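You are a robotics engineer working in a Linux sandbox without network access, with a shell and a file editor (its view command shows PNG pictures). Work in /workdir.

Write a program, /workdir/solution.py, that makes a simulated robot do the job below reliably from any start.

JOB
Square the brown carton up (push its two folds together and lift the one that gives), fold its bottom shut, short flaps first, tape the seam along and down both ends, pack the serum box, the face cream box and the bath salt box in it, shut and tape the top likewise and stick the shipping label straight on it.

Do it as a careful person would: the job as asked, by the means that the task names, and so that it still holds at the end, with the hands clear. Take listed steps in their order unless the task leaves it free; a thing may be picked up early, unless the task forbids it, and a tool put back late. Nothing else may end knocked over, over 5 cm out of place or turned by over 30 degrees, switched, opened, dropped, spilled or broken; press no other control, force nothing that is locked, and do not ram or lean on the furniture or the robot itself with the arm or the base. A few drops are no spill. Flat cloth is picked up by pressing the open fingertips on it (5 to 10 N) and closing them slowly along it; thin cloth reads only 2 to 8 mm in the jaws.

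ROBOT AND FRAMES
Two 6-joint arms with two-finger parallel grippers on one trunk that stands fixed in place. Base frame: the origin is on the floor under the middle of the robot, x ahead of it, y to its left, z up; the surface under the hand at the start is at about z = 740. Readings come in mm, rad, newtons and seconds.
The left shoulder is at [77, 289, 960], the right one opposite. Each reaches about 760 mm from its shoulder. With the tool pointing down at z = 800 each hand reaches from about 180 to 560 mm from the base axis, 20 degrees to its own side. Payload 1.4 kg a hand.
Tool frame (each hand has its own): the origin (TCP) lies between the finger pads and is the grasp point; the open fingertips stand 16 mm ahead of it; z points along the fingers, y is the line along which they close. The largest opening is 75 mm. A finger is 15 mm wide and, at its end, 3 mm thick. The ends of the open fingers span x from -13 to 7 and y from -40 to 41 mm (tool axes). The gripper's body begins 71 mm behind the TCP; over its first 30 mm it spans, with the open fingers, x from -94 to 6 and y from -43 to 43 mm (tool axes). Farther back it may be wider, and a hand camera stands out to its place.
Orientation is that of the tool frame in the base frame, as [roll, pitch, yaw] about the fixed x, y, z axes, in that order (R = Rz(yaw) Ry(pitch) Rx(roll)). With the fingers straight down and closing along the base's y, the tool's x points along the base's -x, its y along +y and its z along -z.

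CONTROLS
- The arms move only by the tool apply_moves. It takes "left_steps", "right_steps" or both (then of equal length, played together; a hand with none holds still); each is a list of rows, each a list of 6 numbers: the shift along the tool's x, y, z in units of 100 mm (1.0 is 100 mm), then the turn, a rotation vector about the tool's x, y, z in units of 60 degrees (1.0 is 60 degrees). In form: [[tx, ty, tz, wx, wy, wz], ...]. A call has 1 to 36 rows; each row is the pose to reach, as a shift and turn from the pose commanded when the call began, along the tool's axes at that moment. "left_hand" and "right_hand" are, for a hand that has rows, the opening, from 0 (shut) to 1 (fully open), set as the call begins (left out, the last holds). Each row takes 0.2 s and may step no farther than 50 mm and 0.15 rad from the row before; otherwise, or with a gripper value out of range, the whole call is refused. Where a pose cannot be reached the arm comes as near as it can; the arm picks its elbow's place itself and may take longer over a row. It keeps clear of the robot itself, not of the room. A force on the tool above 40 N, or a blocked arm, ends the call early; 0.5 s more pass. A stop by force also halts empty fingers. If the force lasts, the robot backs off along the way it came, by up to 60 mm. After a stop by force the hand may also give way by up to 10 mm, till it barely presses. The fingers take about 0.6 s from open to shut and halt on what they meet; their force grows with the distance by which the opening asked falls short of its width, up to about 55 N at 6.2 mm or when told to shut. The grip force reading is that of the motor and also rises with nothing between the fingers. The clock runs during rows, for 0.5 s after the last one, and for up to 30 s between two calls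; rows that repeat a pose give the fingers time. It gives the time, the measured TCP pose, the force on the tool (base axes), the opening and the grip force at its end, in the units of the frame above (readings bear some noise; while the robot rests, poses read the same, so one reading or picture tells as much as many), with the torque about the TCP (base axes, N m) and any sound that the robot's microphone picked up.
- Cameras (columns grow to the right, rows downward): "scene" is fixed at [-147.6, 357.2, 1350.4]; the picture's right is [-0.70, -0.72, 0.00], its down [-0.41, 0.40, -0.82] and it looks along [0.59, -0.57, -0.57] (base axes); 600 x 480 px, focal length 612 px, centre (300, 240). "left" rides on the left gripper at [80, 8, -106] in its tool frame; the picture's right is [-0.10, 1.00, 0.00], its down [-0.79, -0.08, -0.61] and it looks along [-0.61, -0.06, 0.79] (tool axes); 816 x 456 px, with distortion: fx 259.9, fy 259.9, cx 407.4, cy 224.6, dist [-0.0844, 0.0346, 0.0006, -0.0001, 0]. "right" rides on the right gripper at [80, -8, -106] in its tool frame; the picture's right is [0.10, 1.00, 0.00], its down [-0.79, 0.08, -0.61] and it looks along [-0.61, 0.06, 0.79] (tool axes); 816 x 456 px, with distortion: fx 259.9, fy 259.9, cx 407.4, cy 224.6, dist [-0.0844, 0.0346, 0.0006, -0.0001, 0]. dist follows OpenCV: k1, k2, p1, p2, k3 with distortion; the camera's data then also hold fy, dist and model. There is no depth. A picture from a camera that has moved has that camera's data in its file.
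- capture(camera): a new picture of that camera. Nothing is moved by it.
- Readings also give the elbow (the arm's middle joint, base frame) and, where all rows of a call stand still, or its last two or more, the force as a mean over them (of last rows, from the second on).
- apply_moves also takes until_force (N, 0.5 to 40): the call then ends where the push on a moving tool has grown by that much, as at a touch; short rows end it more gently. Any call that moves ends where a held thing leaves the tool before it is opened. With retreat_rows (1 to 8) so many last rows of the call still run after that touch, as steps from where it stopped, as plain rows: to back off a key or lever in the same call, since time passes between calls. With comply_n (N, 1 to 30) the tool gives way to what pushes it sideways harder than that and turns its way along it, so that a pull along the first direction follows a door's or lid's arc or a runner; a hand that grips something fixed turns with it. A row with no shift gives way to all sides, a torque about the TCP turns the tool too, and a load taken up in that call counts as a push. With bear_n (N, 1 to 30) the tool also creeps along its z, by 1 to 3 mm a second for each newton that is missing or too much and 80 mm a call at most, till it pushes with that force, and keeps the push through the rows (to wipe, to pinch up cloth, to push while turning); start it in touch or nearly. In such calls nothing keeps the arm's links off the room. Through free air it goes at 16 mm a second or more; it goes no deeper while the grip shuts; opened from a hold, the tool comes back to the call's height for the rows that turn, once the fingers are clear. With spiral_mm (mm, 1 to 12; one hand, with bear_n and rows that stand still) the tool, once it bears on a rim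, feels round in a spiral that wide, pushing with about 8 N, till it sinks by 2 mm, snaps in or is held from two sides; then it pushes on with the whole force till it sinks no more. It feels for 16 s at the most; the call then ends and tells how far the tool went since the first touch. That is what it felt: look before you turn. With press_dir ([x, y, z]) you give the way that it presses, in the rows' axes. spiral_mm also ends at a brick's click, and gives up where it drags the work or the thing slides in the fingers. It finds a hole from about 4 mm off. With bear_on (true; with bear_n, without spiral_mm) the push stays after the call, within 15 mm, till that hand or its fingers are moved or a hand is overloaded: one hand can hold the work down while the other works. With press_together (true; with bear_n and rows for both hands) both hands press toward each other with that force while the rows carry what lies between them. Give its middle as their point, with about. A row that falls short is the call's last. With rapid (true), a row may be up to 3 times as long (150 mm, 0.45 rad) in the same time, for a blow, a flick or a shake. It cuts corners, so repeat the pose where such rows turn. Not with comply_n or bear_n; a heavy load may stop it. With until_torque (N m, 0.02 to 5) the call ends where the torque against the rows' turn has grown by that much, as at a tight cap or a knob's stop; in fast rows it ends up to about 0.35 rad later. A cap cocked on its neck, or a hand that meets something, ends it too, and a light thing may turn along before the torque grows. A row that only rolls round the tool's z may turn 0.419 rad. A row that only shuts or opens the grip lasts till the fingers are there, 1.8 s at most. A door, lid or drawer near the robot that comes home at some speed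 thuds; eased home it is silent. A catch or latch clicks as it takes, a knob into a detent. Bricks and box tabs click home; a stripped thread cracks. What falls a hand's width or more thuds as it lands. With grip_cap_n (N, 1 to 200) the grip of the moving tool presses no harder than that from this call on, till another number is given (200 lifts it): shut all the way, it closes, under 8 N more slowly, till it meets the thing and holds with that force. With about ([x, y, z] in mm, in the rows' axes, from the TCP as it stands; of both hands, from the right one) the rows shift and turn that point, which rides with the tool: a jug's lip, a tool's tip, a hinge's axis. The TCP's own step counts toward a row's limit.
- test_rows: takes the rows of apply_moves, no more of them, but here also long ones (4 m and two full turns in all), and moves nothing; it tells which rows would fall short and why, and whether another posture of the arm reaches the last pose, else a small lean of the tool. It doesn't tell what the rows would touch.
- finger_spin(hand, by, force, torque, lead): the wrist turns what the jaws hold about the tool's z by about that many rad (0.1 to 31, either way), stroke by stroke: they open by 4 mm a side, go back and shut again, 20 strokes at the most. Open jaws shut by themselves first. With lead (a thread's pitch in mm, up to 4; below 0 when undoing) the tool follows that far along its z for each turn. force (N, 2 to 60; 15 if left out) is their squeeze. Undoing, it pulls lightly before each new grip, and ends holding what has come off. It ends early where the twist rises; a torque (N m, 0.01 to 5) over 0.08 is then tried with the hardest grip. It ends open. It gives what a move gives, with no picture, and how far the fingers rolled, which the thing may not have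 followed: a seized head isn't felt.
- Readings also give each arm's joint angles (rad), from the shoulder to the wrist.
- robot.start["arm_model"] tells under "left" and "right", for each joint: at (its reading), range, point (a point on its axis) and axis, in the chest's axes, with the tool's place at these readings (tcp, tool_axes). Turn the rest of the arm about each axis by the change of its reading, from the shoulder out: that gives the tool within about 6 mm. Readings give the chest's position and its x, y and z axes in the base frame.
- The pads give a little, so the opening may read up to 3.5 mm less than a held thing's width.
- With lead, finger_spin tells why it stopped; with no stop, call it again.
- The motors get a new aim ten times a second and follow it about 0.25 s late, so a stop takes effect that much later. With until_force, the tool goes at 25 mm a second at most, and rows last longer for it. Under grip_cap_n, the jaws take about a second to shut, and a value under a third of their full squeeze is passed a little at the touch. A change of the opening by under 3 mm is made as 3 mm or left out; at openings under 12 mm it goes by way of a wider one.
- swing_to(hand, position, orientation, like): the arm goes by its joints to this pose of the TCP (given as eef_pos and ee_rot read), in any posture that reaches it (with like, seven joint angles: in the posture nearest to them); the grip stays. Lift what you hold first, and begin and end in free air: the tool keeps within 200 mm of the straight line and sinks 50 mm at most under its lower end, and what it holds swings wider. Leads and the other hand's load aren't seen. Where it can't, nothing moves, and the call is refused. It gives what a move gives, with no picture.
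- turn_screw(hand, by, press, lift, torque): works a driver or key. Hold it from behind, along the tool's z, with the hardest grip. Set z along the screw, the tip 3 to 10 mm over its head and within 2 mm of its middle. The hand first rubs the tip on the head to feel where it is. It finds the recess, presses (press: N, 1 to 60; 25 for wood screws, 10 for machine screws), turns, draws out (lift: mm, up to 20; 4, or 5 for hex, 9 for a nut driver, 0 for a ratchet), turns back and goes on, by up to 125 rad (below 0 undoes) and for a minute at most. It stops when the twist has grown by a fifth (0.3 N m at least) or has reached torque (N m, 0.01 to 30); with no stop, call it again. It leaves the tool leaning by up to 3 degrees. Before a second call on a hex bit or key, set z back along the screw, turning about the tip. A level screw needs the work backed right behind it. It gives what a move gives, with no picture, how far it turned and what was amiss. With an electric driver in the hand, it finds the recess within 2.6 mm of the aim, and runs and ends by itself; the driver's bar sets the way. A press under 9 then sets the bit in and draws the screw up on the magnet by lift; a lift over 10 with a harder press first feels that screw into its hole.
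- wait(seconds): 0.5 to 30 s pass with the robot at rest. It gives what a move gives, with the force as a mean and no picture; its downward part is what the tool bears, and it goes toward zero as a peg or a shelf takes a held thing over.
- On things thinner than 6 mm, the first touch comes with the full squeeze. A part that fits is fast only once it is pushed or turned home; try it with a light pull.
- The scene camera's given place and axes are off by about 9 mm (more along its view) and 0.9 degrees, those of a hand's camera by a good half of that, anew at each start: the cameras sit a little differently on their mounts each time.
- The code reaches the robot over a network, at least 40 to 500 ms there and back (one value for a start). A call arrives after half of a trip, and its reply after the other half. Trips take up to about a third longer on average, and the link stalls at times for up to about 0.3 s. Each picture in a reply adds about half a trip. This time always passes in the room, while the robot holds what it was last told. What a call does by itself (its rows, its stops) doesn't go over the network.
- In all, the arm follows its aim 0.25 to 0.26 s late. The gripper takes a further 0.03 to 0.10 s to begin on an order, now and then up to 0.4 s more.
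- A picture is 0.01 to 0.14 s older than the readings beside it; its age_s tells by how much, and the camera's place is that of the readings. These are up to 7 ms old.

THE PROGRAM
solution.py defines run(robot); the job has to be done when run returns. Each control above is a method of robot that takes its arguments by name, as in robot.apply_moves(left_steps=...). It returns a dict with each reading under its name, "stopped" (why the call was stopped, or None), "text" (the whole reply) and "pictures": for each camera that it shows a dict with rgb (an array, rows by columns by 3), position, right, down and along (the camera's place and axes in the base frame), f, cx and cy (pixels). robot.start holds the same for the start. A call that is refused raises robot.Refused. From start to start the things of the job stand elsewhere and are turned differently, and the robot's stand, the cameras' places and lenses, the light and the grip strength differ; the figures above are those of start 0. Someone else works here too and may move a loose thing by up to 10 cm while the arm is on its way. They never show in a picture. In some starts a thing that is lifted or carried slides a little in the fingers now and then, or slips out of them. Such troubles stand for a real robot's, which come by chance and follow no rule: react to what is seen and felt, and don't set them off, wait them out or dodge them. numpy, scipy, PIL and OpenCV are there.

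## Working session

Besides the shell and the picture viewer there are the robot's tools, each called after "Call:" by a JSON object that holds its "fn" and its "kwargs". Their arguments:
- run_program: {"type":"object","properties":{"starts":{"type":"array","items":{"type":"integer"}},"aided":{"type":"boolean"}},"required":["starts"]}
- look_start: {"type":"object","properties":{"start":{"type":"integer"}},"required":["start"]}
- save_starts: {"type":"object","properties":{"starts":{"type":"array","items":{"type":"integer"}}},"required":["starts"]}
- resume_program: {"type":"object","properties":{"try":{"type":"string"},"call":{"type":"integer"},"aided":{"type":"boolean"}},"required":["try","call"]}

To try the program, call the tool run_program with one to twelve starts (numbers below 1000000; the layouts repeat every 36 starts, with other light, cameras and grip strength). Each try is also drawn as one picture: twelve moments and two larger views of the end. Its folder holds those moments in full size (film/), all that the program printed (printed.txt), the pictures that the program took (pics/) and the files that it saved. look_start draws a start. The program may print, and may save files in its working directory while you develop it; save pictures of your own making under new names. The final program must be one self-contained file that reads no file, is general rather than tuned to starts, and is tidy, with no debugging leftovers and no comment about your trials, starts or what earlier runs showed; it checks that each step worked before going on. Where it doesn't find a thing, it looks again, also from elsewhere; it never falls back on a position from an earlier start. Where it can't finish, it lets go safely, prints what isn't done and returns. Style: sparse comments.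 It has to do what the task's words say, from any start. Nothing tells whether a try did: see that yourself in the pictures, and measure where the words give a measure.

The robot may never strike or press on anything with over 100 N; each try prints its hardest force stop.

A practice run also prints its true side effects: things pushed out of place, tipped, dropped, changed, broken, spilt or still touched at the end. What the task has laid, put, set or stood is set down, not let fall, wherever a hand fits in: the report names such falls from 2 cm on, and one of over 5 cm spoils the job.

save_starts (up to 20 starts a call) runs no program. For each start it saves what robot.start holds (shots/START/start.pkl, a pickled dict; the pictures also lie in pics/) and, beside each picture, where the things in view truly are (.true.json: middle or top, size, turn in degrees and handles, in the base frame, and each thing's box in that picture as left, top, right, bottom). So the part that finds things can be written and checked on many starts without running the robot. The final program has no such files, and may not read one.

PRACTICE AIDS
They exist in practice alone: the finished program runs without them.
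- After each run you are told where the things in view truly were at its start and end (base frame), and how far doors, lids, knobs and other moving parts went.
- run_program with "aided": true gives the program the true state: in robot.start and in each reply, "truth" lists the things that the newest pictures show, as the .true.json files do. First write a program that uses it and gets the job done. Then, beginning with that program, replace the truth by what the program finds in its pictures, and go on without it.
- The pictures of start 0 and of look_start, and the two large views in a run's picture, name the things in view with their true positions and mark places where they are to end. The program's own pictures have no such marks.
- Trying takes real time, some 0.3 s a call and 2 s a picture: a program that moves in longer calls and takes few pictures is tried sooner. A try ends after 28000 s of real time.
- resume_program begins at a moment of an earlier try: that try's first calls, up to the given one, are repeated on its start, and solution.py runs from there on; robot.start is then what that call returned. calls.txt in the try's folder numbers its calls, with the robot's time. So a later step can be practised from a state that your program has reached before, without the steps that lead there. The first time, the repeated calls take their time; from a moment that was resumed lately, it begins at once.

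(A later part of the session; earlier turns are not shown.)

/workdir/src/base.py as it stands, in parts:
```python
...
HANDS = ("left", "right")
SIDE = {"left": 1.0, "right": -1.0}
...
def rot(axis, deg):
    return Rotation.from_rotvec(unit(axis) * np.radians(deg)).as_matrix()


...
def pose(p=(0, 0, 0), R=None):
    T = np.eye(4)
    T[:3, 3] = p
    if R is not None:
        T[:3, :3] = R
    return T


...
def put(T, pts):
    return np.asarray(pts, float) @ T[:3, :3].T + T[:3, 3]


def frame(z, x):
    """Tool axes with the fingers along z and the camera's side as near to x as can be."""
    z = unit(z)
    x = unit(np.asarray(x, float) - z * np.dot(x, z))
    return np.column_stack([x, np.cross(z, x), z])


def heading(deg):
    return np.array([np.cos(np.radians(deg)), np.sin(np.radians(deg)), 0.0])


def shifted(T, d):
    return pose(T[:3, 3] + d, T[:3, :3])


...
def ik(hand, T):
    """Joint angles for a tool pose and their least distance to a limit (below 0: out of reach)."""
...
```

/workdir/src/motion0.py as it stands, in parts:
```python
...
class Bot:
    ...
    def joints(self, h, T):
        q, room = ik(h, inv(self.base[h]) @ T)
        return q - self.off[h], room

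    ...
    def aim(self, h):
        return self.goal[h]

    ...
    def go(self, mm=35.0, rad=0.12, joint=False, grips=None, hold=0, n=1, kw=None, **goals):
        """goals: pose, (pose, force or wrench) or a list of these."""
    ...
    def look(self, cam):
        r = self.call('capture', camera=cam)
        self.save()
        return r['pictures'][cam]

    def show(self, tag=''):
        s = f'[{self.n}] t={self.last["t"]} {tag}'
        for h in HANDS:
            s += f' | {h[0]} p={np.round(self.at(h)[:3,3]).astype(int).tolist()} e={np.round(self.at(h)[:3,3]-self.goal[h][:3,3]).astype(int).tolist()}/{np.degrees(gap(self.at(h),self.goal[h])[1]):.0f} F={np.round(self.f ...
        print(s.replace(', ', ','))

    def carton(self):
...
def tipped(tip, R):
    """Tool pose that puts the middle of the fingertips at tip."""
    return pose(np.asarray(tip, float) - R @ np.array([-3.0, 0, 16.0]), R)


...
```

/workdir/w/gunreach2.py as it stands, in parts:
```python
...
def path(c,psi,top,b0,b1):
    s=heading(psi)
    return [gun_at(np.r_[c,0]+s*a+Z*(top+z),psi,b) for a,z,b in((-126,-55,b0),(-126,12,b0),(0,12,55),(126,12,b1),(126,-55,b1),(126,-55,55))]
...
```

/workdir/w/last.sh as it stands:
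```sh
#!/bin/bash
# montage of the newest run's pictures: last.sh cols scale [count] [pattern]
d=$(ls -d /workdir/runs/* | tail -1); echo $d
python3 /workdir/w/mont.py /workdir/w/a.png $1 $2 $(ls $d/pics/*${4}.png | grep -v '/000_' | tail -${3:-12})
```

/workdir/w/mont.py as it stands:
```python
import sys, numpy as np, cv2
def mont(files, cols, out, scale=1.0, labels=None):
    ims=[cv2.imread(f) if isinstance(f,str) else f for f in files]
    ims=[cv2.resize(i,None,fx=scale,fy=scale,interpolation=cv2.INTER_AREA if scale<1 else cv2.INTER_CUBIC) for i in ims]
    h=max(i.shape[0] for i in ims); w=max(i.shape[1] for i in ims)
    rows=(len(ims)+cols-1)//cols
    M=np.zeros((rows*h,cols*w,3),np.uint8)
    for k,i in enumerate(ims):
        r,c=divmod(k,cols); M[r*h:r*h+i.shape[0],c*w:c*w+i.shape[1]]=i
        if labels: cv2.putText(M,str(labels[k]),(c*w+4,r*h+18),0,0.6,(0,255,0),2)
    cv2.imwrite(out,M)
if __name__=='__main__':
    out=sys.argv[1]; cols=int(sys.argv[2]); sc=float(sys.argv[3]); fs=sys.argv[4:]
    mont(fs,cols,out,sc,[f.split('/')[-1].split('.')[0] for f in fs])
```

View /workdir/w/a.png

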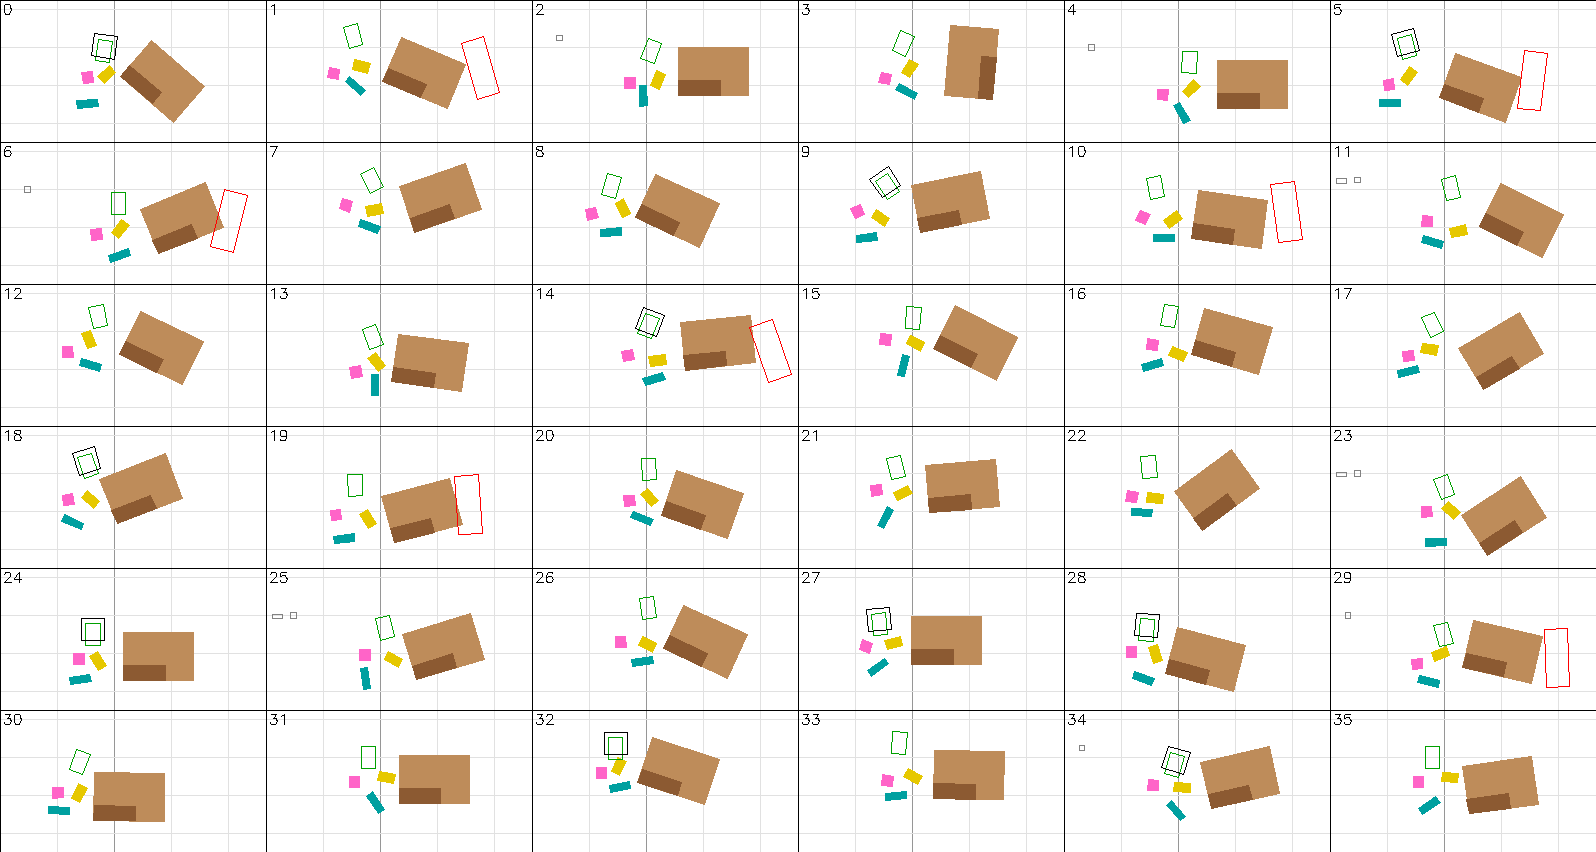

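```bash
cd /workdir; cat > w/sq.py <<'E'
import sys; sys.path.insert(0,'/workdir/src')
from base import *
def hand_on(c,u,h,w,a,cam):
    n=-SIDE[h]*u   # outward
    z=-np.cos(np.radians(a))*n-np.sin(np.radians(a))*w
    R=frame(z,w*cam)
    return pose(c+n*113.5-R@np.array([-3,0,16.]),R)
def room(h,c,yaw,e0,a,cam,z0=818,z1=866,c1=None,yaw1=None):
    out=[]
    for s in np.linspace(0,1,7):
        ph=90*s
        yy=yaw if yaw1 is None else yaw+(yaw1-yaw)*s
        cc=np.array(c) if c1 is None else np.array(c)+(np.array(c1)-c)*s
        u=heading(yy); v=heading(yy+90)
        e=np.radians(e0+ph); w=-np.cos(e)*v+np.sin(e)*Z
        zz=740+126*np.sin(np.radians(ph))+78*np.cos(np.radians(ph))+(12 if 0<s<1 else 0)
        out.append(ik(h,hand_on(np.r_[cc,zz],u,h,w,a,cam))[1])
    return min(out)
if __name__=='__main__':
    for yaw in (-120,-105,-90,-75,-60):
        print('yaw',yaw)
        for x in (540,480,420,360):
            s=''
            for y in (50,-25,-100,-175,-250,-325):
                r=[]
                for h in HANDS:
                    r.append(max((room(h,(x,y),yaw,e0,a,cam),e0,a,cam) for e0 in range(-10,50,10) for a in (20,30,40,50) for cam in (1,-1) if not(cam==1 and a>30)))
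                s+=' | '+' '.join(f'{t[0]:5.2f}/{t[1]:3d},{t[2]}{"+" if t[3]>0 else "-"}' for t in r)
            print(x,s)
E
python3 w/sq.py
```

```text
yaw -120
540  | -0.57/-10,50-  0.59/ 30,50- | -0.62/-10,50-  0.45/ 40,40- | -0.77/-10,50-  0.40/ 40,40- | -1.00/-10,50-  0.24/ 40,30- | -1.30/-10,50-  0.27/ 20,20+ | -1.62/-10,30-  0.21/ 10,30+
480  | -0.36/  0,50-  0.61/ 40,50- | -0.39/-10,40-  0.40/ 40,50- | -0.26/-10,50-  0.24/ 40,50- | -0.46/-10,50-  0.30/ 40,30+ | -0.77/-10,40-  0.23/ 30,30+ | -1.04/-10,20-  0.19/ 10,30+
420  | -0.35/  0,50-  0.49/ 40,50- | -0.22/  0,40-  0.23/ 40,50- | -0.11/-10,30+  0.03/ 40,50- | -0.09/-10,20-  0.28/ 40,20+ | -0.22/-10,30-  0.25/ 30,30+ | -0.48/-10,20-  0.09/ 20,30+
360  | -0.09/ 10,50-  0.40/ 40,50- | -0.02/  0,30+  0.10/ 40,50- |  0.03/  0,30+ -0.16/ 40,50- |  0.19/  0,20+  0.19/ 40,20+ |  0.23/-10,20+  0.22/ 30,30+ |  0.05/-10,20-  0.12/ 10,30+
yaw -105
540  | -0.32/  0,50-  0.37/ 40,30- | -0.19/-10,30-  0.23/ 40,20- | -0.08/-10,30-  0.30/ 20,20+ | -0.13/-10,20-  0.19/ 10,20+ | -0.29/-10,20-  0.02/  0,30+ | -0.59/-10,20- -0.23/  0,40-
480  | -0.17/  0,30-  0.45/ 40,40- |  0.11/  0,30+  0.26/ 40,30- |  0.18/  0,30+  0.31/ 30,20+ |  0.23/-10,20+  0.22/ 20,30+ |  0.13/-10,20-  0.06/ 10,30+ | -0.07/-10,20- -0.08/ 10,50-
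420  | -0.03/ 10,30+  0.39/ 40,50- |  0.21/ 10,30+  0.20/ 40,50- |  0.29/ 10,20+  0.29/ 40,30+ |  0.25/ 20,20-  0.23/ 20,30+ |  0.19/ 10,20-  0.06/ 10,30+ |  0.22/  0,20- -0.16/ 10,30+
360  |  0.11/ 10,30+  0.24/ 40,50- |  0.25/ 20,30+  0.01/ 40,50- |  0.30/ 30,20+  0.23/ 40,20+ |  0.28/ 30,30-  0.22/ 30,30+ |  0.32/ 30,20-  0.12/ 10,30+ |  0.34/ 20,20- -0.08/ 10,30+
yaw -90
540  |  0.19/  0,20+  0.25/ 10,30+ |  0.31/ 10,20+  0.25/ 10,20+ |  0.22/ 20,20-  0.10/  0,30+ |  0.21/ 10,20- -0.22/  0,40- |  0.24/  0,20- -0.32/  0,50- |  0.13/-10,20- -0.41/  0,50-
480  |  0.19/ 10,20+  0.27/ 30,20- |  0.30/ 20,20+  0.26/ 20,30+ |  0.26/ 30,20-  0.16/ 10,30+ |  0.31/ 30,20- -0.02/  0,30+ |  0.39/ 30,20- -0.24/ 10,50- |  0.30/ 10,20- -0.42/  0,50-
420  |  0.24/ 20,30+  0.23/ 40,20- |  0.28/ 30,20+  0.26/ 30,20+ |  0.36/ 40,30-  0.15/ 20,30+ |  0.37/ 40,30-  0.03/ 10,30+ |  0.40/ 40,20- -0.25/ 10,30+ |  0.45/ 30,20- -0.71/ 10,30+
360  |  0.31/ 30,30+  0.21/ 40,40- |  0.27/ 40,30+  0.25/ 40,20+ |  0.33/ 40,40-  0.19/ 20,30+ |  0.48/ 40,40-  0.08/ 10,30+ |  0.45/ 40,30- -0.10/ 10,30+ |  0.47/ 30,30- -0.44/ 10,30+
yaw -75
540  |  0.23/ 40,20- -0.15/-10,30- |  0.34/ 40,30- -0.30/-10,30- |  0.39/ 40,30- -0.34/  0,50- |  0.43/ 40,20- -0.45/  0,50- |  0.53/ 40,20- -0.64/  0,50- |  0.40/ 10,20- -1.09/  0,50-
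480  |  0.29/ 40,30-  0.14/  0,30+ |  0.39/ 40,40- -0.11/  0,30+ |  0.49/ 40,40- -0.25/  0,40- |  0.46/ 30,40- -0.29/  0,50- |  0.58/ 40,30- -0.61/  0,50- |  0.61/ 40,20- -0.96/ 20,50-
420  |  0.15/ 40,30+  0.20/ 10,30+ |  0.32/ 40,50-  0.04/ 10,30+ |  0.55/ 40,50- -0.05/  0,30+ |  0.62/ 30,50- -0.30/ 10,50- |  0.62/ 40,40- -0.77/ 20,30+ |  0.72/ 40,30- -0.82/ 20,30+
360  | -0.06/ 40,50-  0.26/ 20,30+ |  0.16/ 40,50-  0.17/ 10,30+ |  0.42/ 40,50-  0.04/ 10,30+ |  0.63/ 40,50- -0.17/ 10,30+ |  0.82/ 30,50- -0.47/ 10,30+ |  0.79/ 30,40- -0.85/ 20,30+
yaw -60
540  |  0.43/ 40,40- -0.66/-10,50- |  0.53/ 30,50- -0.58/-10,50- |  0.59/ 40,40- -0.59/-10,50- |  0.67/ 30,40- -0.84/-10,50- |  0.78/ 40,30- -1.12/  0,50- |  0.67/ 30,20- -1.34/  0,50-
480  |  0.34/ 40,50- -0.32/-10,40- |  0.55/ 40,50- -0.36/  0,50- |  0.68/ 30,50- -0.42/  0,50- |  0.78/ 30,50- -0.87/  0,50- |  0.84/ 30,40- -0.99/  0,50- |  0.79/ 30,30- -1.01/ 10,50-
420  |  0.15/ 40,50- -0.20/  0,40- |  0.40/ 40,50- -0.25/  0,40- |  0.67/ 30,50- -0.36/  0,50- |  0.76/ 40,40- -0.78/ 20,30+ |  0.87/ 40,40- -0.88/ 20,30+ |  0.89/ 40,30- -0.97/ 10,40-
360  |  0.01/ 40,50- -0.01/  0,30+ |  0.30/ 40,50- -0.13/ 10,50- |  0.61/ 40,50- -0.37/ 10,30+ |  0.75/ 40,40- -0.59/ 10,30+ |  0.76/ 40,40- -0.85/ 20,30+ |  0.84/ 40,30- -0.88/ 30,30+
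```

```bash
cd /workdir; cat > src/skills0.py <<'E'
from motion0 import *
import itertools
def carton_pose(p,yaw,roll):
    """roll 0: lying, bottom toward -v; 90: bottom up; 180: lying, top toward -v; 270: upright"""
    u=heading(yaw); v=heading(yaw+90)
    return pose(p,rot(u,-roll)@np.column_stack([u,-Z,v]))
def wall_grip(h,e,a,cam,dy=0,dz=0):
    """in carton frame; e: wrist direction angle from -z(bottom) toward -y"""
    n=-SIDE[h]*X
    w=-np.cos(np.radians(e))*Z-np.sin(np.radians(e))*Y
    R=frame(-np.cos(np.radians(a))*n-np.sin(np.radians(a))*w,w*cam)
    return tipped(n*113.5+dy*Y+dz*Z,R)
def lowest(K,ztop=126,zbot=126):
    P=np.array([[x,y,z] for x in(-113,113) for y in(-78.5,78.5) for z in(-zbot,ztop)])
    return put(K,P)[:,2].min()
def carry_path(a,b,n=8,clear=12,**ext):
    out=[]
    for s in np.linspace(0,1,n+1):
        x,y,yaw,roll=np.array(a)+(np.array(b)-np.array(a))*s
        K=carton_pose([x,y,0],yaw,roll); out.append(shifted(K,Z*(740+clear-lowest(K,**ext))))
    return [shifted(out[0],-clear*Z)]+out+[shifted(out[-1],-clear*Z)]
def best_grip(b,h,path,roll,dy=0,dz=0,emin=10):
    C=[]
    for e,a,cam in itertools.product(range(emin,130,10),(20,30,40,50),(1,-1)):
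        if cam==1 and a>30: continue
        G=wall_grip(h,e-roll,a,cam,dy,dz)
        C.append((min(b.joints(h,K@G)[1] for K in path),e,a,cam))
    r,e,a,cam=max(C); print('grip',h,round(r,2),e,a,cam)
    return wall_grip(h,e-roll,a,cam,dy,dz)
def carry(b,path,G,f=7,open_=0.7,approach=True):
    out={h:-SIDE[h]*X for h in HANDS}
    if approach:
        b.go(joint=True,grips={h:open_ for h in HANDS},**{h:shifted(path[0]@shifted(G[h],30*out[h]),90*Z) for h in HANDS})
        b.go(**{h:[path[0]@shifted(G[h],30*out[h]),path[0]@shifted(G[h],8*out[h])] for h in HANDS}); b.show('near')
    W=lambda K,h,f:(K@G[h],-f*K[:3,:3]@out[h])
    b.go(n=4,hold=2,**{h:[W(path[0],h,1),W(path[0],h,f)] for h in HANDS}); b.show('squeezed')
    b.go(mm=20,rad=0.1,hold=1,**{h:[W(K,h,f) for K in path[1:]] for h in HANDS}); b.show('down')
    b.go(n=3,**{h:[W(path[-1],h,0),path[-1]@shifted(G[h],25*out[h])] for h in HANDS})
    b.go(**{h:shifted(path[-1]@shifted(G[h],40*out[h]),60*Z) for h in HANDS})
E
cat > solution.py <<'E'
import sys; sys.path.insert(0,'/workdir/src')
from skills0 import *
def run(robot):
    b=Bot(robot,'/workdir/runs/016_start19/state62.pkl')
    b.show(); b.go(right=shifted(b.aim('right'),170*Z))
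    P=carry_path((406,-133,-76,0),(400,-150,-103,0),3)
    G={h:best_grip(b,h,P,0,dy=-10,emin=60) for h in HANDS}
    carry(b,P,G); b.look('scene'); b.carton()
    P=carry_path((400,-150,-103,0),(400,-110,-98,90))
    G={h:best_grip(b,h,P,0,dy=-15) for h in HANDS}
    carry(b,P,G); b.look('scene'); b.carton(); b.look('left'); b.look('right')
E
python3 - <<'E'
import sys; sys.path.insert(0,'/workdir/src')
from skills0 import *
class R: start={}
b=Bot(R(),'/workdir/runs/016_start19/state62.pkl')
P=carry_path((406,-133,-76,0),(400,-150,-103,0),3)
G={h:best_grip(b,h,P,0,dy=-10,emin=60) for h in HANDS}
P=carry_path((400,-150,-103,0),(400,-110,-98,90))
G={h:best_grip(b,h,P,0,dy=-15) for h in HANDS}
print(np.round(P[-1],2))
E
```

```text
grip left 0.94 80 50 -1
grip right 0.39 60 30 1
grip left 0.26 30 20 -1
grip right 0.24 20 30 1
[[-1.40e-01 -9.90e-01  0.00e+00  4.00e+02]
 [-9.90e-01  1.40e-01 -0.00e+00 -1.10e+02]
 [-0.00e+00 -0.00e+00 -1.00e+00  8.66e+02]
 [ 0.00e+00  0.00e+00  0.00e+00  1.00e+00]]
```

Call:
{"fn": "resume_program", "kwargs": {"try": "016_start19", "call": 62, "aided": true}}

```text
start 19: the program ran to its end; ended at 145 s after 17 calls; force stops 0; side effects: none; picture: runs/021_start19/film.png
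truly, at the start (base frame, mm): brown carton middle [385.0, -148.0, 742.0], turned -75.0 degrees; serum box middle [257.0, 189.0, 759.0], turned 96.0 degrees; brown carton inside top [342.0, -159.0, 818.0], turned -75.0 degrees; face cream box middle [382.0, 232.0, 760.0], turned -85.0 degrees; bath salt box middle [360.0, 64.0, 756.0], turned 33.0 degrees; shipping label middle [539.0, 130.0, 815.0], turned -88.0 degrees; brown carton left bottom flap middle [294.0, -136.0, 748.0], turned to 0.0 degrees (shut 90.0, open 0.0); brown carton front bottom flap middle [299.0, -171.0, 742.0], turned to 0.0 degrees (shut 90.0, open 0.0); brown carton left wall middle [375.0, -114.0, 748.0], turned to 2.0 degrees (shut 90.0, open 0.0); brown carton left top flap middle [457.0, -91.0, 748.0], turned to 0.0 degrees (shut 90.0, open 0.0); brown carton back bottom flap middle [339.0, -316.0, 751.0], turned to 0.0 degrees (shut 90.0, open 0.0); brown carton front top flap middle [470.0, -124.0, 742.0], turned to 0.0 degrees (shut 90.0, open 0.0); brown carton back wall middle [424.0, -292.0, 751.0], turned to 178.0 degrees (shut 90.0, open 0.0); brown carton right bottom flap middle [352.0, -348.0, 744.0], turned to -0.0 degrees (shut 90.0, open 0.0); brown carton back top flap middle [510.0, -269.0, 751.0], turned to 0.0 degrees (shut 90.0, open 0.0); red tape gun middle [435.0, -466.0, 769.0], turned 4.0 degrees
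truly, at the end (base frame, mm): serum box middle [257.0, 189.0, 759.0], turned 96.0 degrees; face cream box middle [382.0, 232.0, 760.0], turned -85.0 degrees; bath salt box middle [359.0, 78.0, 756.0], turned 19.0 degrees; shipping label middle [539.0, 130.0, 815.0], turned -88.0 degrees; brown carton left wall middle [431.0, 2.0, 811.0], turned to 62.8 degrees (shut 90.0, open 0.0); brown carton right wall middle [420.0, -221.0, 810.0], turned to 62.8 degrees (shut 90.0, open 0.0); brown carton back wall middle [424.0, -143.0, 879.0], turned to 117.2 degrees (shut 90.0, open 0.0); brown carton right bottom flap middle [336.0, -219.0, 808.0], turned to -3.3 degrees (shut 90.0, open 0.0); brown carton left top flap middle [515.0, -2.0, 811.0], turned to 1.3 degrees (shut 90.0, open 0.0); brown carton left bottom flap middle [346.0, 5.0, 811.0], turned to 1.5 degrees (shut 90.0, open 0.0); brown carton back bottom flap middle [336.0, -139.0, 871.0], turned to 12.7 degrees (shut 90.0, open 0.0); brown carton right top flap middle [505.0, -225.0, 809.0], turned to -0.0 degrees (shut 90.0, open 0.0); brown carton back top flap middle [513.0, -147.0, 879.0], turned to -0.4 degrees (shut 90.0, open 0.0); label feeder middle [565.0, 131.0, 777.0], turned -88.0 degrees; brown carton front bottom flap middle [338.0, -71.0, 742.0], turned to 1.0 degrees (shut 90.0, open 0.0); red tape gun middle [402.0, -561.0, 769.0], turned 45.0 degrees
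truly, parts that move: brown carton left bottom flap turns from 90 (shut) to 0 (open) degrees: 0 at the start, 0 to 1.5 on the way, 1.5 at the end; brown carton front bottom flap turns from 90 (shut) to 0 (open) degrees: 0 at the start, 0 to 1.2 on the way, 1 at the end; brown carton left wall turns from 90 (shut) to 0 (open) degrees: 2 at the start, 2 to 91.9 on the way, 62.8 at the end; brown carton left top flap turns from 90 (shut) to 0 (open) degrees: 0 at the start, 0 to 1.3 on the way, 1.3 at the end; brown carton back bottom flap turns from 90 (shut) to 0 (open) degrees: 0 at the start, 0 to 14.9 on the way, 12.7 at the end; brown carton front top flap turns from 90 (shut) to 0 (open) degrees: 0 at the start, 0 to 0 on the way, 0 at the end; brown carton back wall turns from 90 (shut) to 0 (open) degrees: 178 at the start, 88.1 to 178 on the way, 117.2 at the end; brown carton right bottom flap turns from 90 (shut) to 0 (open) degrees: -0 at the start, -4.3 to -0 on the way, -3.3 at the end
[62] t=110.4  | l p=[323,103,913] e=[-4,1,0]/1 F=[2,-1,-1] W=[0,-1,0] o=0.0 | r p=[371,-612,760] e=[-2,-1,-2]/0 F=[2,-2,1] W=[0,0,1] o=44.8
grip left 0.94 80 50 -1
grip right 0.39 60 30 1
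[65] t=118.9 near | l p=[368,-2,838] e=[-4,1,-1]/1 F=[-2,3,1] W=[0,-1,-1] o=52.5 | r p=[432,-264,834] e=[-1,0,-4]/1 F=[5,-4,-3] W=[0,-1,0] o=52.8
[66] t=121.8 squeezed | l p=[372,-11,839] e=[-2,0,1]/0 F=[-4,9,1] W=[2,-7,-1] o=52.5 | r p=[431,-257,836] e=[0,-1,-2]/1 F=[3,-8,-2] W=[-3,6,0] o=52.8
[67] t=124.4 down | l p=[424,-25,839] e=[-2,2,1]/0 F=[1,6,2] W=[-2,-7,-1] o=52.5 | r p=[366,-271,838] e=[-1,0,0]/1 F=[-1,-7,2] W=[0,6,0] o=52.8
     carton [384.0, -139.0, 742.0] yaw -102.0 tilt 0 bbf=15 btf=-0 bw=93 fbf=1 lbf=-0 ltf=1 lw=87 rbf=-0 rtf=-0 rw=87 
grip left 0.26 30 20 -1
grip right 0.24 20 30 1
[72] t=132.8 near | l p=[433,-17,842] e=[4,-2,7]/2 F=[-3,2,1] W=[0,1,0] o=52.5 | r p=[362,-278,836] e=[2,0,-1]/0 F=[-1,-2,2] W=[-4,-2,-3] o=52.8
[73] t=135.7 squeezed | l p=[429,-24,842] e=[3,-1,7]/2 F=[0,10,2] W=[-1,-7,-1] o=52.5 | r p=[360,-270,835] e=[-2,1,-2]/1 F=[-1,-7,0] W=[1,7,0] o=52.8
[74] t=140.3 down | l p=[431,-4,915] e=[-3,-20,47]/10 F=[-3,2,9] W=[-1,-3,-7] o=52.1 | r p=[404,-228,919] e=[3,9,43]/7 F=[-9,-3,16] W=[5,6,-11] o=52.1
     carton [427.0, -75.0, 742.0] yaw -93.0 tilt 0 bbf=13 btf=-0 bw=117 fbf=1 lbf=2 ltf=1 lw=63 rbf=-3 rtf=-0 rw=63
```

View /workdir/runs/021_start19/film.png

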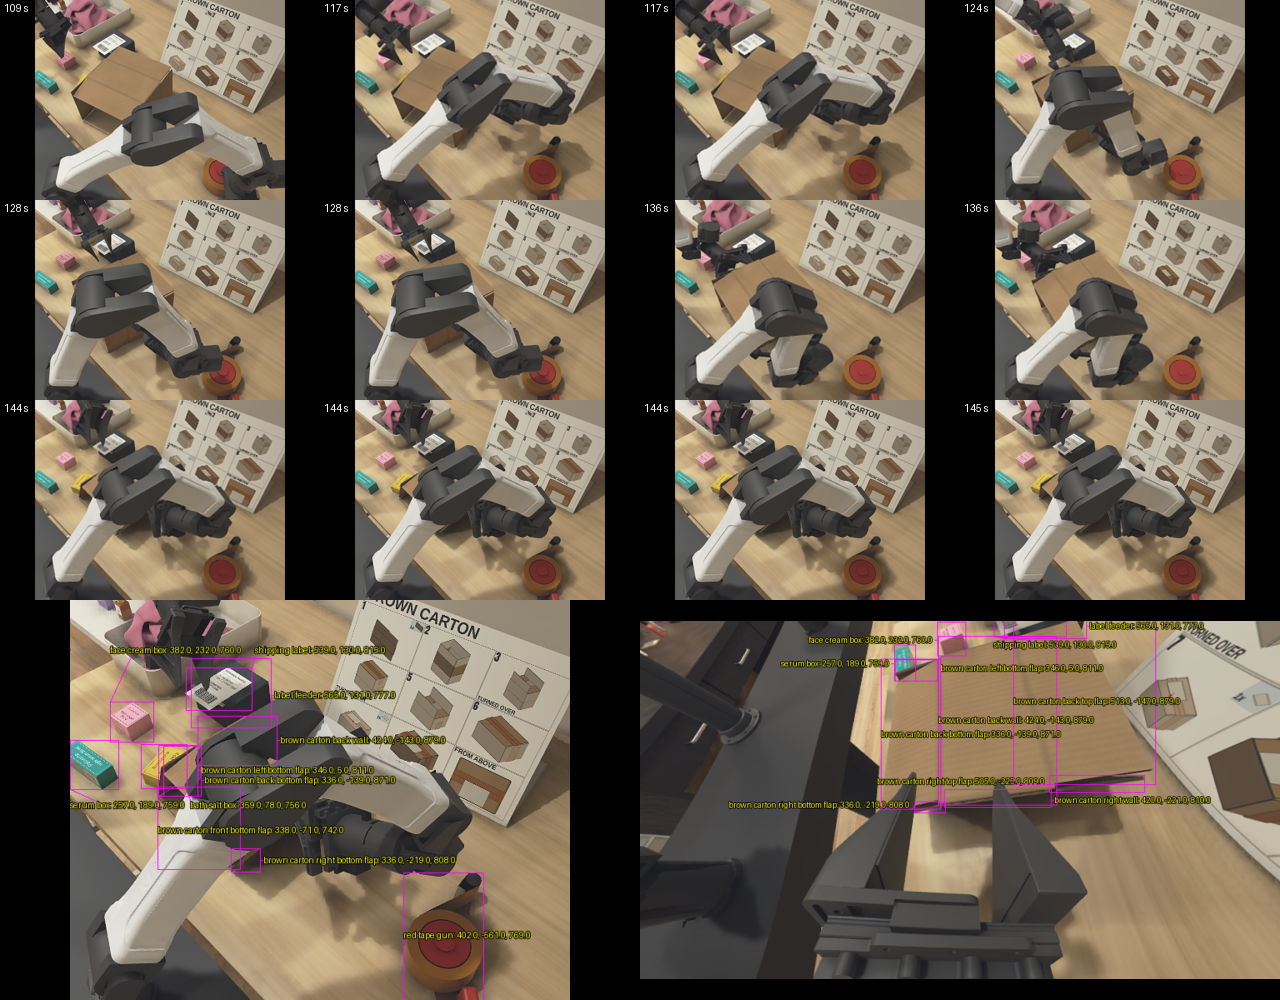

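```bash
cd /workdir; cat > solution.py <<'E'
import sys; sys.path.insert(0,'/workdir/src')
from skills0 import *
def run(robot):
    b=Bot(robot,'/workdir/runs/021_start19/state73.pkl')
    P=carry_path((400,-150,-103,0),(400,-110,-98,90))
    G={h:best_grip(b,h,P,0,dy=-15) for h in HANDS}
    out={h:-SIDE[h]*X for h in HANDS}
    W=lambda K,h,f:(K@G[h],-f*K[:3,:3]@out[h])
    b.look('right'); b.look('left'); b.carton()
    for i,j in((1,2),(2,4),(4,6),(6,8)):
        b.go(mm=20,rad=0.1,hold=1,**{h:[W(K,h,7) for K in P[i:j]] for h in HANDS}); b.show(str(j))
        b.look('right'); b.look('left'); b.carton()
E
```

```text
(no output)
```

Call:
{"fn": "resume_program", "kwargs": {"try": "021_start19", "call": 73, "aided": true}}

```text
start 19: the program ran to its end; ended at 148 s after 14 calls; force stops 0; side effects: carton left is still touched; carton right top is still touched; picture: runs/022_start19/film.png
truly, at the start (base frame, mm): brown carton middle [385.0, -148.0, 742.0], turned -75.0 degrees; serum box middle [257.0, 189.0, 759.0], turned 96.0 degrees; brown carton inside top [342.0, -159.0, 818.0], turned -75.0 degrees; face cream box middle [382.0, 232.0, 760.0], turned -85.0 degrees; bath salt box middle [360.0, 64.0, 756.0], turned 33.0 degrees; shipping label middle [539.0, 130.0, 815.0], turned -88.0 degrees; brown carton left bottom flap middle [294.0, -136.0, 748.0], turned to 0.0 degrees (shut 90.0, open 0.0); brown carton front bottom flap middle [299.0, -171.0, 742.0], turned to 0.0 degrees (shut 90.0, open 0.0); brown carton left wall middle [375.0, -114.0, 748.0], turned to 2.0 degrees (shut 90.0, open 0.0); brown carton left top flap middle [457.0, -91.0, 748.0], turned to 0.0 degrees (shut 90.0, open 0.0); brown carton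 back bottom flap middle [339.0, -316.0, 751.0], turned to 0.0 degrees (shut 90.0, open 0.0); brown carton front top flap middle [470.0, -124.0, 742.0], turned to 0.0 degrees (shut 90.0, open 0.0); brown carton back wall middle [424.0, -292.0, 751.0], turned to 178.0 degrees (shut 90.0, open 0.0); brown carton right bottom flap middle [352.0, -348.0, 744.0], turned to -0.0 degrees (shut 90.0, open 0.0); brown carton back top flap middle [510.0, -269.0, 751.0], turned to 0.0 degrees (shut 90.0, open 0.0); red tape gun middle [435.0, -466.0, 769.0], turned 4.0 degrees
truly, at the end (base frame, mm): serum box middle [257.0, 189.0, 759.0], turned 96.0 degrees; face cream box middle [382.0, 232.0, 760.0], turned -85.0 degrees; bath salt box middle [360.0, 65.0, 756.0], turned 32.0 degrees; shipping label middle [539.0, 130.0, 815.0], turned -88.0 degrees; brown carton right top flap middle [433.0, -235.0, 938.0], turned to 0.7 degrees (shut 90.0, open 0.0); brown carton right wall middle [359.0, -211.0, 905.0], turned to 55.7 degrees (shut 90.0, open 0.0); brown carton left wall middle [445.0, -12.0, 855.0], turned to 55.7 degrees (shut 90.0, open 0.0); brown carton left top flap middle [519.0, -36.0, 888.0], turned to 1.3 degrees (shut 90.0, open 0.0); brown carton left bottom flap middle [370.0, 12.0, 822.0], turned to 0.1 degrees (shut 90.0, open 0.0); brown carton back wall middle [367.0, -126.0, 947.0], turned to 124.4 degrees (shut 90.0, open 0.0); brown carton back top flap middle [445.0, -151.0, 982.0], turned to -0.5 degrees (shut 90.0, open 0.0); brown carton right bottom flap middle [284.0, -191.0, 871.0], turned to -5.4 degrees (shut 90.0, open 0.0); brown carton front top flap middle [514.0, -121.0, 848.0], turned to 0.7 degrees (shut 90.0, open 0.0); brown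 carton back bottom flap middle [293.0, -105.0, 904.0], turned to 13.8 degrees (shut 90.0, open 0.0); label feeder middle [565.0, 131.0, 777.0], turned -88.0 degrees; red tape gun middle [402.0, -561.0, 769.0], turned 45.0 degrees
truly, parts that move: brown carton left bottom flap turns from 90 (shut) to 0 (open) degrees: 0 at the start, 0 to 0.1 on the way, 0.1 at the end; brown carton front bottom flap turns from 90 (shut) to 0 (open) degrees: 0 at the start, 0 to 2.1 on the way, 2.1 at the end; brown carton left wall turns from 90 (shut) to 0 (open) degrees: 2 at the start, 2 to 91.9 on the way, 55.7 at the end; brown carton left top flap turns from 90 (shut) to 0 (open) degrees: 0 at the start, 0 to 1.3 on the way, 1.3 at the end; brown carton back bottom flap turns from 90 (shut) to 0 (open) degrees: 0 at the start, 0 to 14.9 on the way, 13.8 at the end; brown carton front top flap turns from 90 (shut) to 0 (open) degrees: 0 at the start, 0 to 0.7 on the way, 0.7 at the end; brown carton back wall turns from 90 (shut) to 0 (open) degrees: 178 at the start, 88.1 to 178 on the way, 124.4 at the end; brown carton right bottom flap turns from 90 (shut) to 0 (open) degrees: -0 at the start, -5.4 to -0 on the way, -5.4 at the end
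grip left 0.26 30 20 -1
grip right 0.24 20 30 1
     carton [383.0, -143.0, 742.0] yaw -102.0 tilt 0 bbf=15 btf=-0 bw=90 fbf=1 ftf=1 lbf=-0 ltf=1 lw=90 rbf=-0 rtf=-0 rw=90 
[76] t=138.2 2 | l p=[426,-23,843] e=[-1,1,-4]/0 F=[3,5,-4] W=[-1,-7,0] o=52.5 | r p=[359,-269,846] e=[-3,1,-3]/2 F=[-1,-6,-3] W=[4,8,2] o=52.8
     carton [379.0, -141.0, 748.0] yaw -101.0 tilt 3 bbf=15 btf=-0 bw=93 fbf=1 ftf=1 lbf=-0 ltf=1 lw=87 rbf=-0 rtf=-0 rw=87 
[79] t=141.1 4 | l p=[420,-20,888] e=[-10,-6,0]/2 F=[0,2,-4] W=[0,-5,0] o=52.5 | r p=[367,-258,895] e=[-5,5,2]/2 F=[-1,-1,-2] W=[6,6,0] o=52.8
     carton [365.0, -127.0, 831.0] yaw -87.0 tilt 27 bbf=15 bw=114 fbf=1 ftf=1 lbf=-0 ltf=1 lw=66 rbf=-3 rtf=-0 rw=66 
[82] t=143.9 6 | l p=[422,-19,919] e=[-11,-15,9]/4 F=[-7,2,1] W=[-1,-2,0] o=52.5 | r p=[378,-247,920] e=[-5,8,3]/2 F=[-3,0,1] W=[2,3,0] o=52.8
     bbf=14 btf=-0 bw=124 fbf=2 ftf=1 lbf=-0 ltf=1 lw=56 rbf=-5 rtf=1 rw=56 
[85] t=147.0 8 | l p=[429,-10,916] e=[-6,-16,9]/4 F=[-5,2,1] W=[-2,0,0] o=52.5 | r p=[390,-239,917] e=[-3,7,3]/2 F=[-4,0,1] W=[1,3,0] o=52.8
     bbf=14 btf=-0 bw=124 fbf=2 ftf=1 lbf=0 ltf=1 lw=56 rbf=-5 rtf=1 rw=56
```

```bash
cd /workdir; w/last.sh 2 0.6 10
```

```text
/workdir/runs/022_start19
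```

View /workdir/w/a.png

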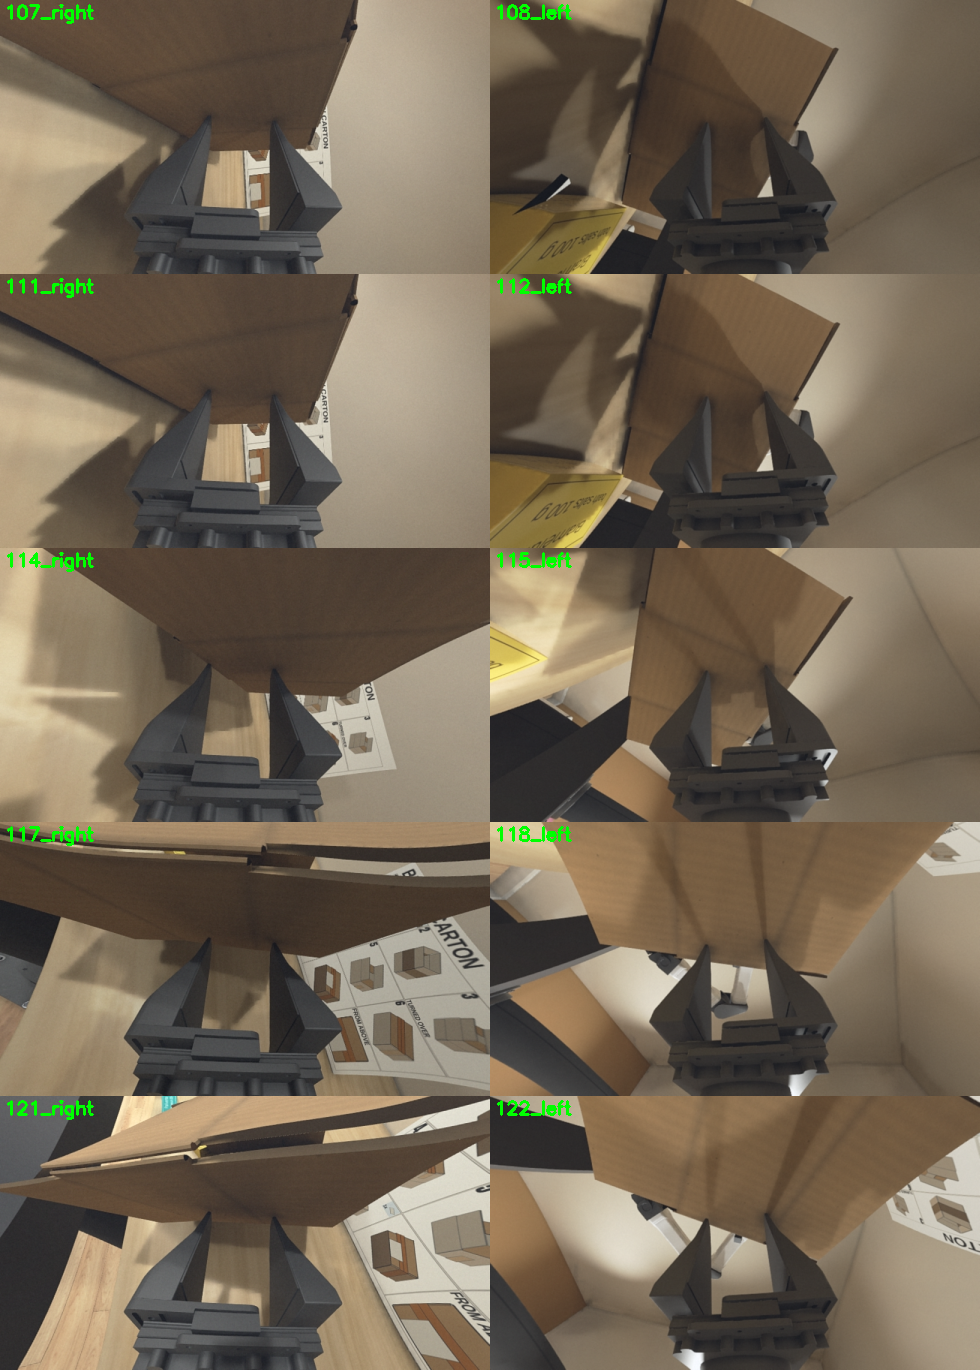

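```bash
cd /workdir; cat >> src/skills0.py <<'E'

def pivot(b,P,u,f=4,a=48,lean=(0.35,0.0),look=False):
    """P: list of (pivot middle, heading of u). Closed tips pinch both short walls."""
    def T(h,i,out=0):
        p,yaw=P[i]; u=heading(yaw); v=heading(yaw+90); n=-SIDE[h]*u
        l=lean[0] if i==0 else lean[1]
        R=frame(-n*np.cos(np.radians(a))-Z*np.sin(np.radians(a))+l*v,-v-0.3*n)
        return pose(p+n*(113.5+out)-R@np.array([6,0,16.]),R)
    F=lambda h,i,f: f*SIDE[h]*heading(P[i][1])
    b.go(joint=True,grips={h:0 for h in HANDS},**{h:shifted(T(h,0,30),90*Z) for h in HANDS})
    b.go(**{h:[T(h,0,30),T(h,0,8)] for h in HANDS}); b.show('near')
    b.go(n=3,hold=1,**{h:[(T(h,0),F(h,0,1)),(T(h,0),F(h,0,f))] for h in HANDS}); b.show('squeezed')
    if look: b.look('right'); b.look('left')
    b.go(mm=15,hold=3,**{h:[(T(h,i),F(h,i,f)) for i in range(1,len(P)-1)] for h in HANDS}); b.show('up')
    if look: b.look('right'); b.carton()
    b.go(mm=8,hold=2,**{h:(T(h,-1),F(h,-1,f)) for h in HANDS}); b.show('down')
    b.go(n=3,**{h:[(T(h,-1),F(h,-1,0)),T(h,-1,25),shifted(T(h,-1,50),50*Z)] for h in HANDS})
E
cat > solution.py <<'E'
import sys; sys.path.insert(0,'/workdir/src')
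from skills0 import *
def run(robot):
    b=Bot(robot,'/workdir/runs/021_start19/state63.pkl')
    v=heading(14); c=np.array([406,-133,818.])
    p=c-45*v; q=np.array([400,-140,0.])
    P=[(p,-76),(p+50*Z+10*v,-76),(q+(740+195)*Z,-72),(q+(740+171-3)*Z,-72)]
    pivot(b,P,None,look=True); b.look('scene'); b.carton(); b.look('left')
E
```

```text
(no output)
```

Call:
{"fn": "resume_program", "kwargs": {"try": "021_start19", "call": 63, "aided": true}}

```text
start 19: the program ran to its end; ended at 130 s after 11 calls; force stops 0; side effects: none; picture: runs/023_start19/film.png
truly, at the start (base frame, mm): brown carton middle [385.0, -148.0, 742.0], turned -75.0 degrees; serum box middle [257.0, 189.0, 759.0], turned 96.0 degrees; brown carton inside top [342.0, -159.0, 818.0], turned -75.0 degrees; face cream box middle [382.0, 232.0, 760.0], turned -85.0 degrees; bath salt box middle [360.0, 64.0, 756.0], turned 33.0 degrees; shipping label middle [539.0, 130.0, 815.0], turned -88.0 degrees; brown carton left bottom flap middle [294.0, -136.0, 748.0], turned to 0.0 degrees (shut 90.0, open 0.0); brown carton front bottom flap middle [299.0, -171.0, 742.0], turned to 0.0 degrees (shut 90.0, open 0.0); brown carton left wall middle [375.0, -114.0, 748.0], turned to 2.0 degrees (shut 90.0, open 0.0); brown carton left top flap middle [457.0, -91.0, 748.0], turned to 0.0 degrees (shut 90.0, open 0.0); brown carton back bottom flap middle [339.0, -316.0, 751.0], turned to 0.0 degrees (shut 90.0, open 0.0); brown carton front top flap middle [470.0, -124.0, 742.0], turned to 0.0 degrees (shut 90.0, open 0.0); brown carton back wall middle [424.0, -292.0, 751.0], turned to 178.0 degrees (shut 90.0, open 0.0); brown carton right bottom flap middle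 [352.0, -348.0, 744.0], turned to -0.0 degrees (shut 90.0, open 0.0); brown carton back top flap middle [510.0, -269.0, 751.0], turned to 0.0 degrees (shut 90.0, open 0.0); red tape gun middle [435.0, -466.0, 769.0], turned 4.0 degrees
truly, at the end (base frame, mm): brown carton middle [397.0, -123.0, 742.0], turned -38.0 degrees; serum box middle [257.0, 189.0, 759.0], turned 96.0 degrees; face cream box middle [382.0, 232.0, 760.0], turned -85.0 degrees; bath salt box middle [360.0, 64.0, 756.0], turned 33.0 degrees; shipping label middle [539.0, 130.0, 815.0], turned -88.0 degrees; brown carton left top flap middle [374.0, 3.0, 817.0], turned to 1.3 degrees (shut 90.0, open 0.0); brown carton right bottom flap middle [445.0, -268.0, 817.0], turned to -0.3 degrees (shut 90.0, open 0.0); brown carton back top flap middle [475.0, -71.0, 893.0], turned to -0.4 degrees (shut 90.0, open 0.0); brown carton right wall middle [497.0, -201.0, 817.0], turned to 78.6 degrees (shut 90.0, open 0.0); brown carton left wall middle [321.0, -63.0, 818.0], turned to 78.6 degrees (shut 90.0, open 0.0); brown carton back wall middle [421.0, -141.0, 893.0], turned to 101.4 degrees (shut 90.0, open 0.0); carton leaflet middle [768.0, -244.0, 873.0], turned -82.0 degrees; brown carton right top flap middle [549.0, -134.0, 817.0], turned to -0.0 degrees (shut 90.0, open 0.0); brown carton left bottom flap middle [269.0, -130.0, 818.0], turned to -0.0 degrees (shut 90.0, open 0.0); brown carton back bottom flap middle [366.0, -210.0, 883.0], turned to 14.7 degrees (shut 90.0, open 0.0); brown carton front top flap middle [452.0, -53.0, 742.0], turned to 1.1 degrees (shut 90.0, open 0.0)
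truly, parts that move: brown carton left bottom flap turns from 90 (shut) to 0 (open) degrees: 0 at the start, 0 to 0 on the way, -0 at the end; brown carton front bottom flap turns from 90 (shut) to 0 (open) degrees: 0 at the start, 0 to 1.2 on the way, 1 at the end; brown carton left wall turns from 90 (shut) to 0 (open) degrees: 2 at the start, 2 to 91.9 on the way, 78.6 at the end; brown carton left top flap turns from 90 (shut) to 0 (open) degrees: 0 at the start, 0 to 1.3 on the way, 1.3 at the end; brown carton back bottom flap turns from 90 (shut) to 0 (open) degrees: 0 at the start, 0 to 14.9 on the way, 14.7 at the end; brown carton front top flap turns from 90 (shut) to 0 (open) degrees: 0 at the start, 0 to 1.1 on the way, 1.1 at the end; brown carton back wall turns from 90 (shut) to 0 (open) degrees: 178 at the start, 88.1 to 178 on the way, 101.4 at the end; brown carton right bottom flap turns from 90 (shut) to 0 (open) degrees: -0 at the start, -0.3 to -0 on the way, -0.3 at the end
[65] t=116.8 near | l p=[327,-12,829] e=[-3,2,-1]/0 F=[-2,3,1] W=[1,-2,-2] o=0.0 | r p=[394,-274,826] e=[-1,0,-3]/0 F=[5,-3,-3] W=[0,-1,1] o=0.0
[66] t=119.0 squeezed | l p=[330,-23,831] e=[-2,-2,1]/0 F=[-3,6,1] W=[1,-4,0] o=0.0 | r p=[391,-265,830] e=[-2,1,0]/1 F=[3,-6,-2] W=[-1,3,0] o=0.0
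   ! out of reach right 9 -0.172 [-0.11  0.89  0.88  1.67  0.94 -0.38]
[69] t=123.5 up | l p=[372,-25,950] e=[5,-6,4]/2 F=[0,0,-2] W=[0,-1,1] o=0.0 | r p=[481,-250,929] e=[37,7,-17]/11 F=[-9,2,-2] W=[-2,1,1] o=0.0
     carton [397.0, -123.0, 742.0] yaw -38.0 tilt 0 bbf=15 btf=-0 bw=98 fbf=1 lbf=-0 ltf=1 lw=82 rbf=-0 rtf=-0 rw=82 
   ! out of reach right 0 -0.145 [-0.11  0.89  0.9   1.65  0.94 -0.38]
[71] t=126.1 down | l p=[375,-28,928] e=[8,-9,9]/3 F=[0,0,2] W=[-1,0,1] o=0.0 | r p=[458,-246,910] e=[14,11,-9]/4 F=[2,0,2] W=[-2,0,2] o=0.0
   ! out of reach right 8 -0.592 [-0.2   1.19  0.22  2.09  0.98 -0.49]
     carton [397.0, -123.0, 742.0] yaw -38.0 tilt 0 bbf=15 btf=-0 bw=101 lbf=-0 ltf=1 lw=79 rbf=-0 rtf=-0 rw=79 gun [402.0, -561.0, 769.0] yaw 45.0 tilt 0
```

```bash
cd /workdir; w/last.sh 3 0.6 10
```

```text
/workdir/runs/023_start19
```

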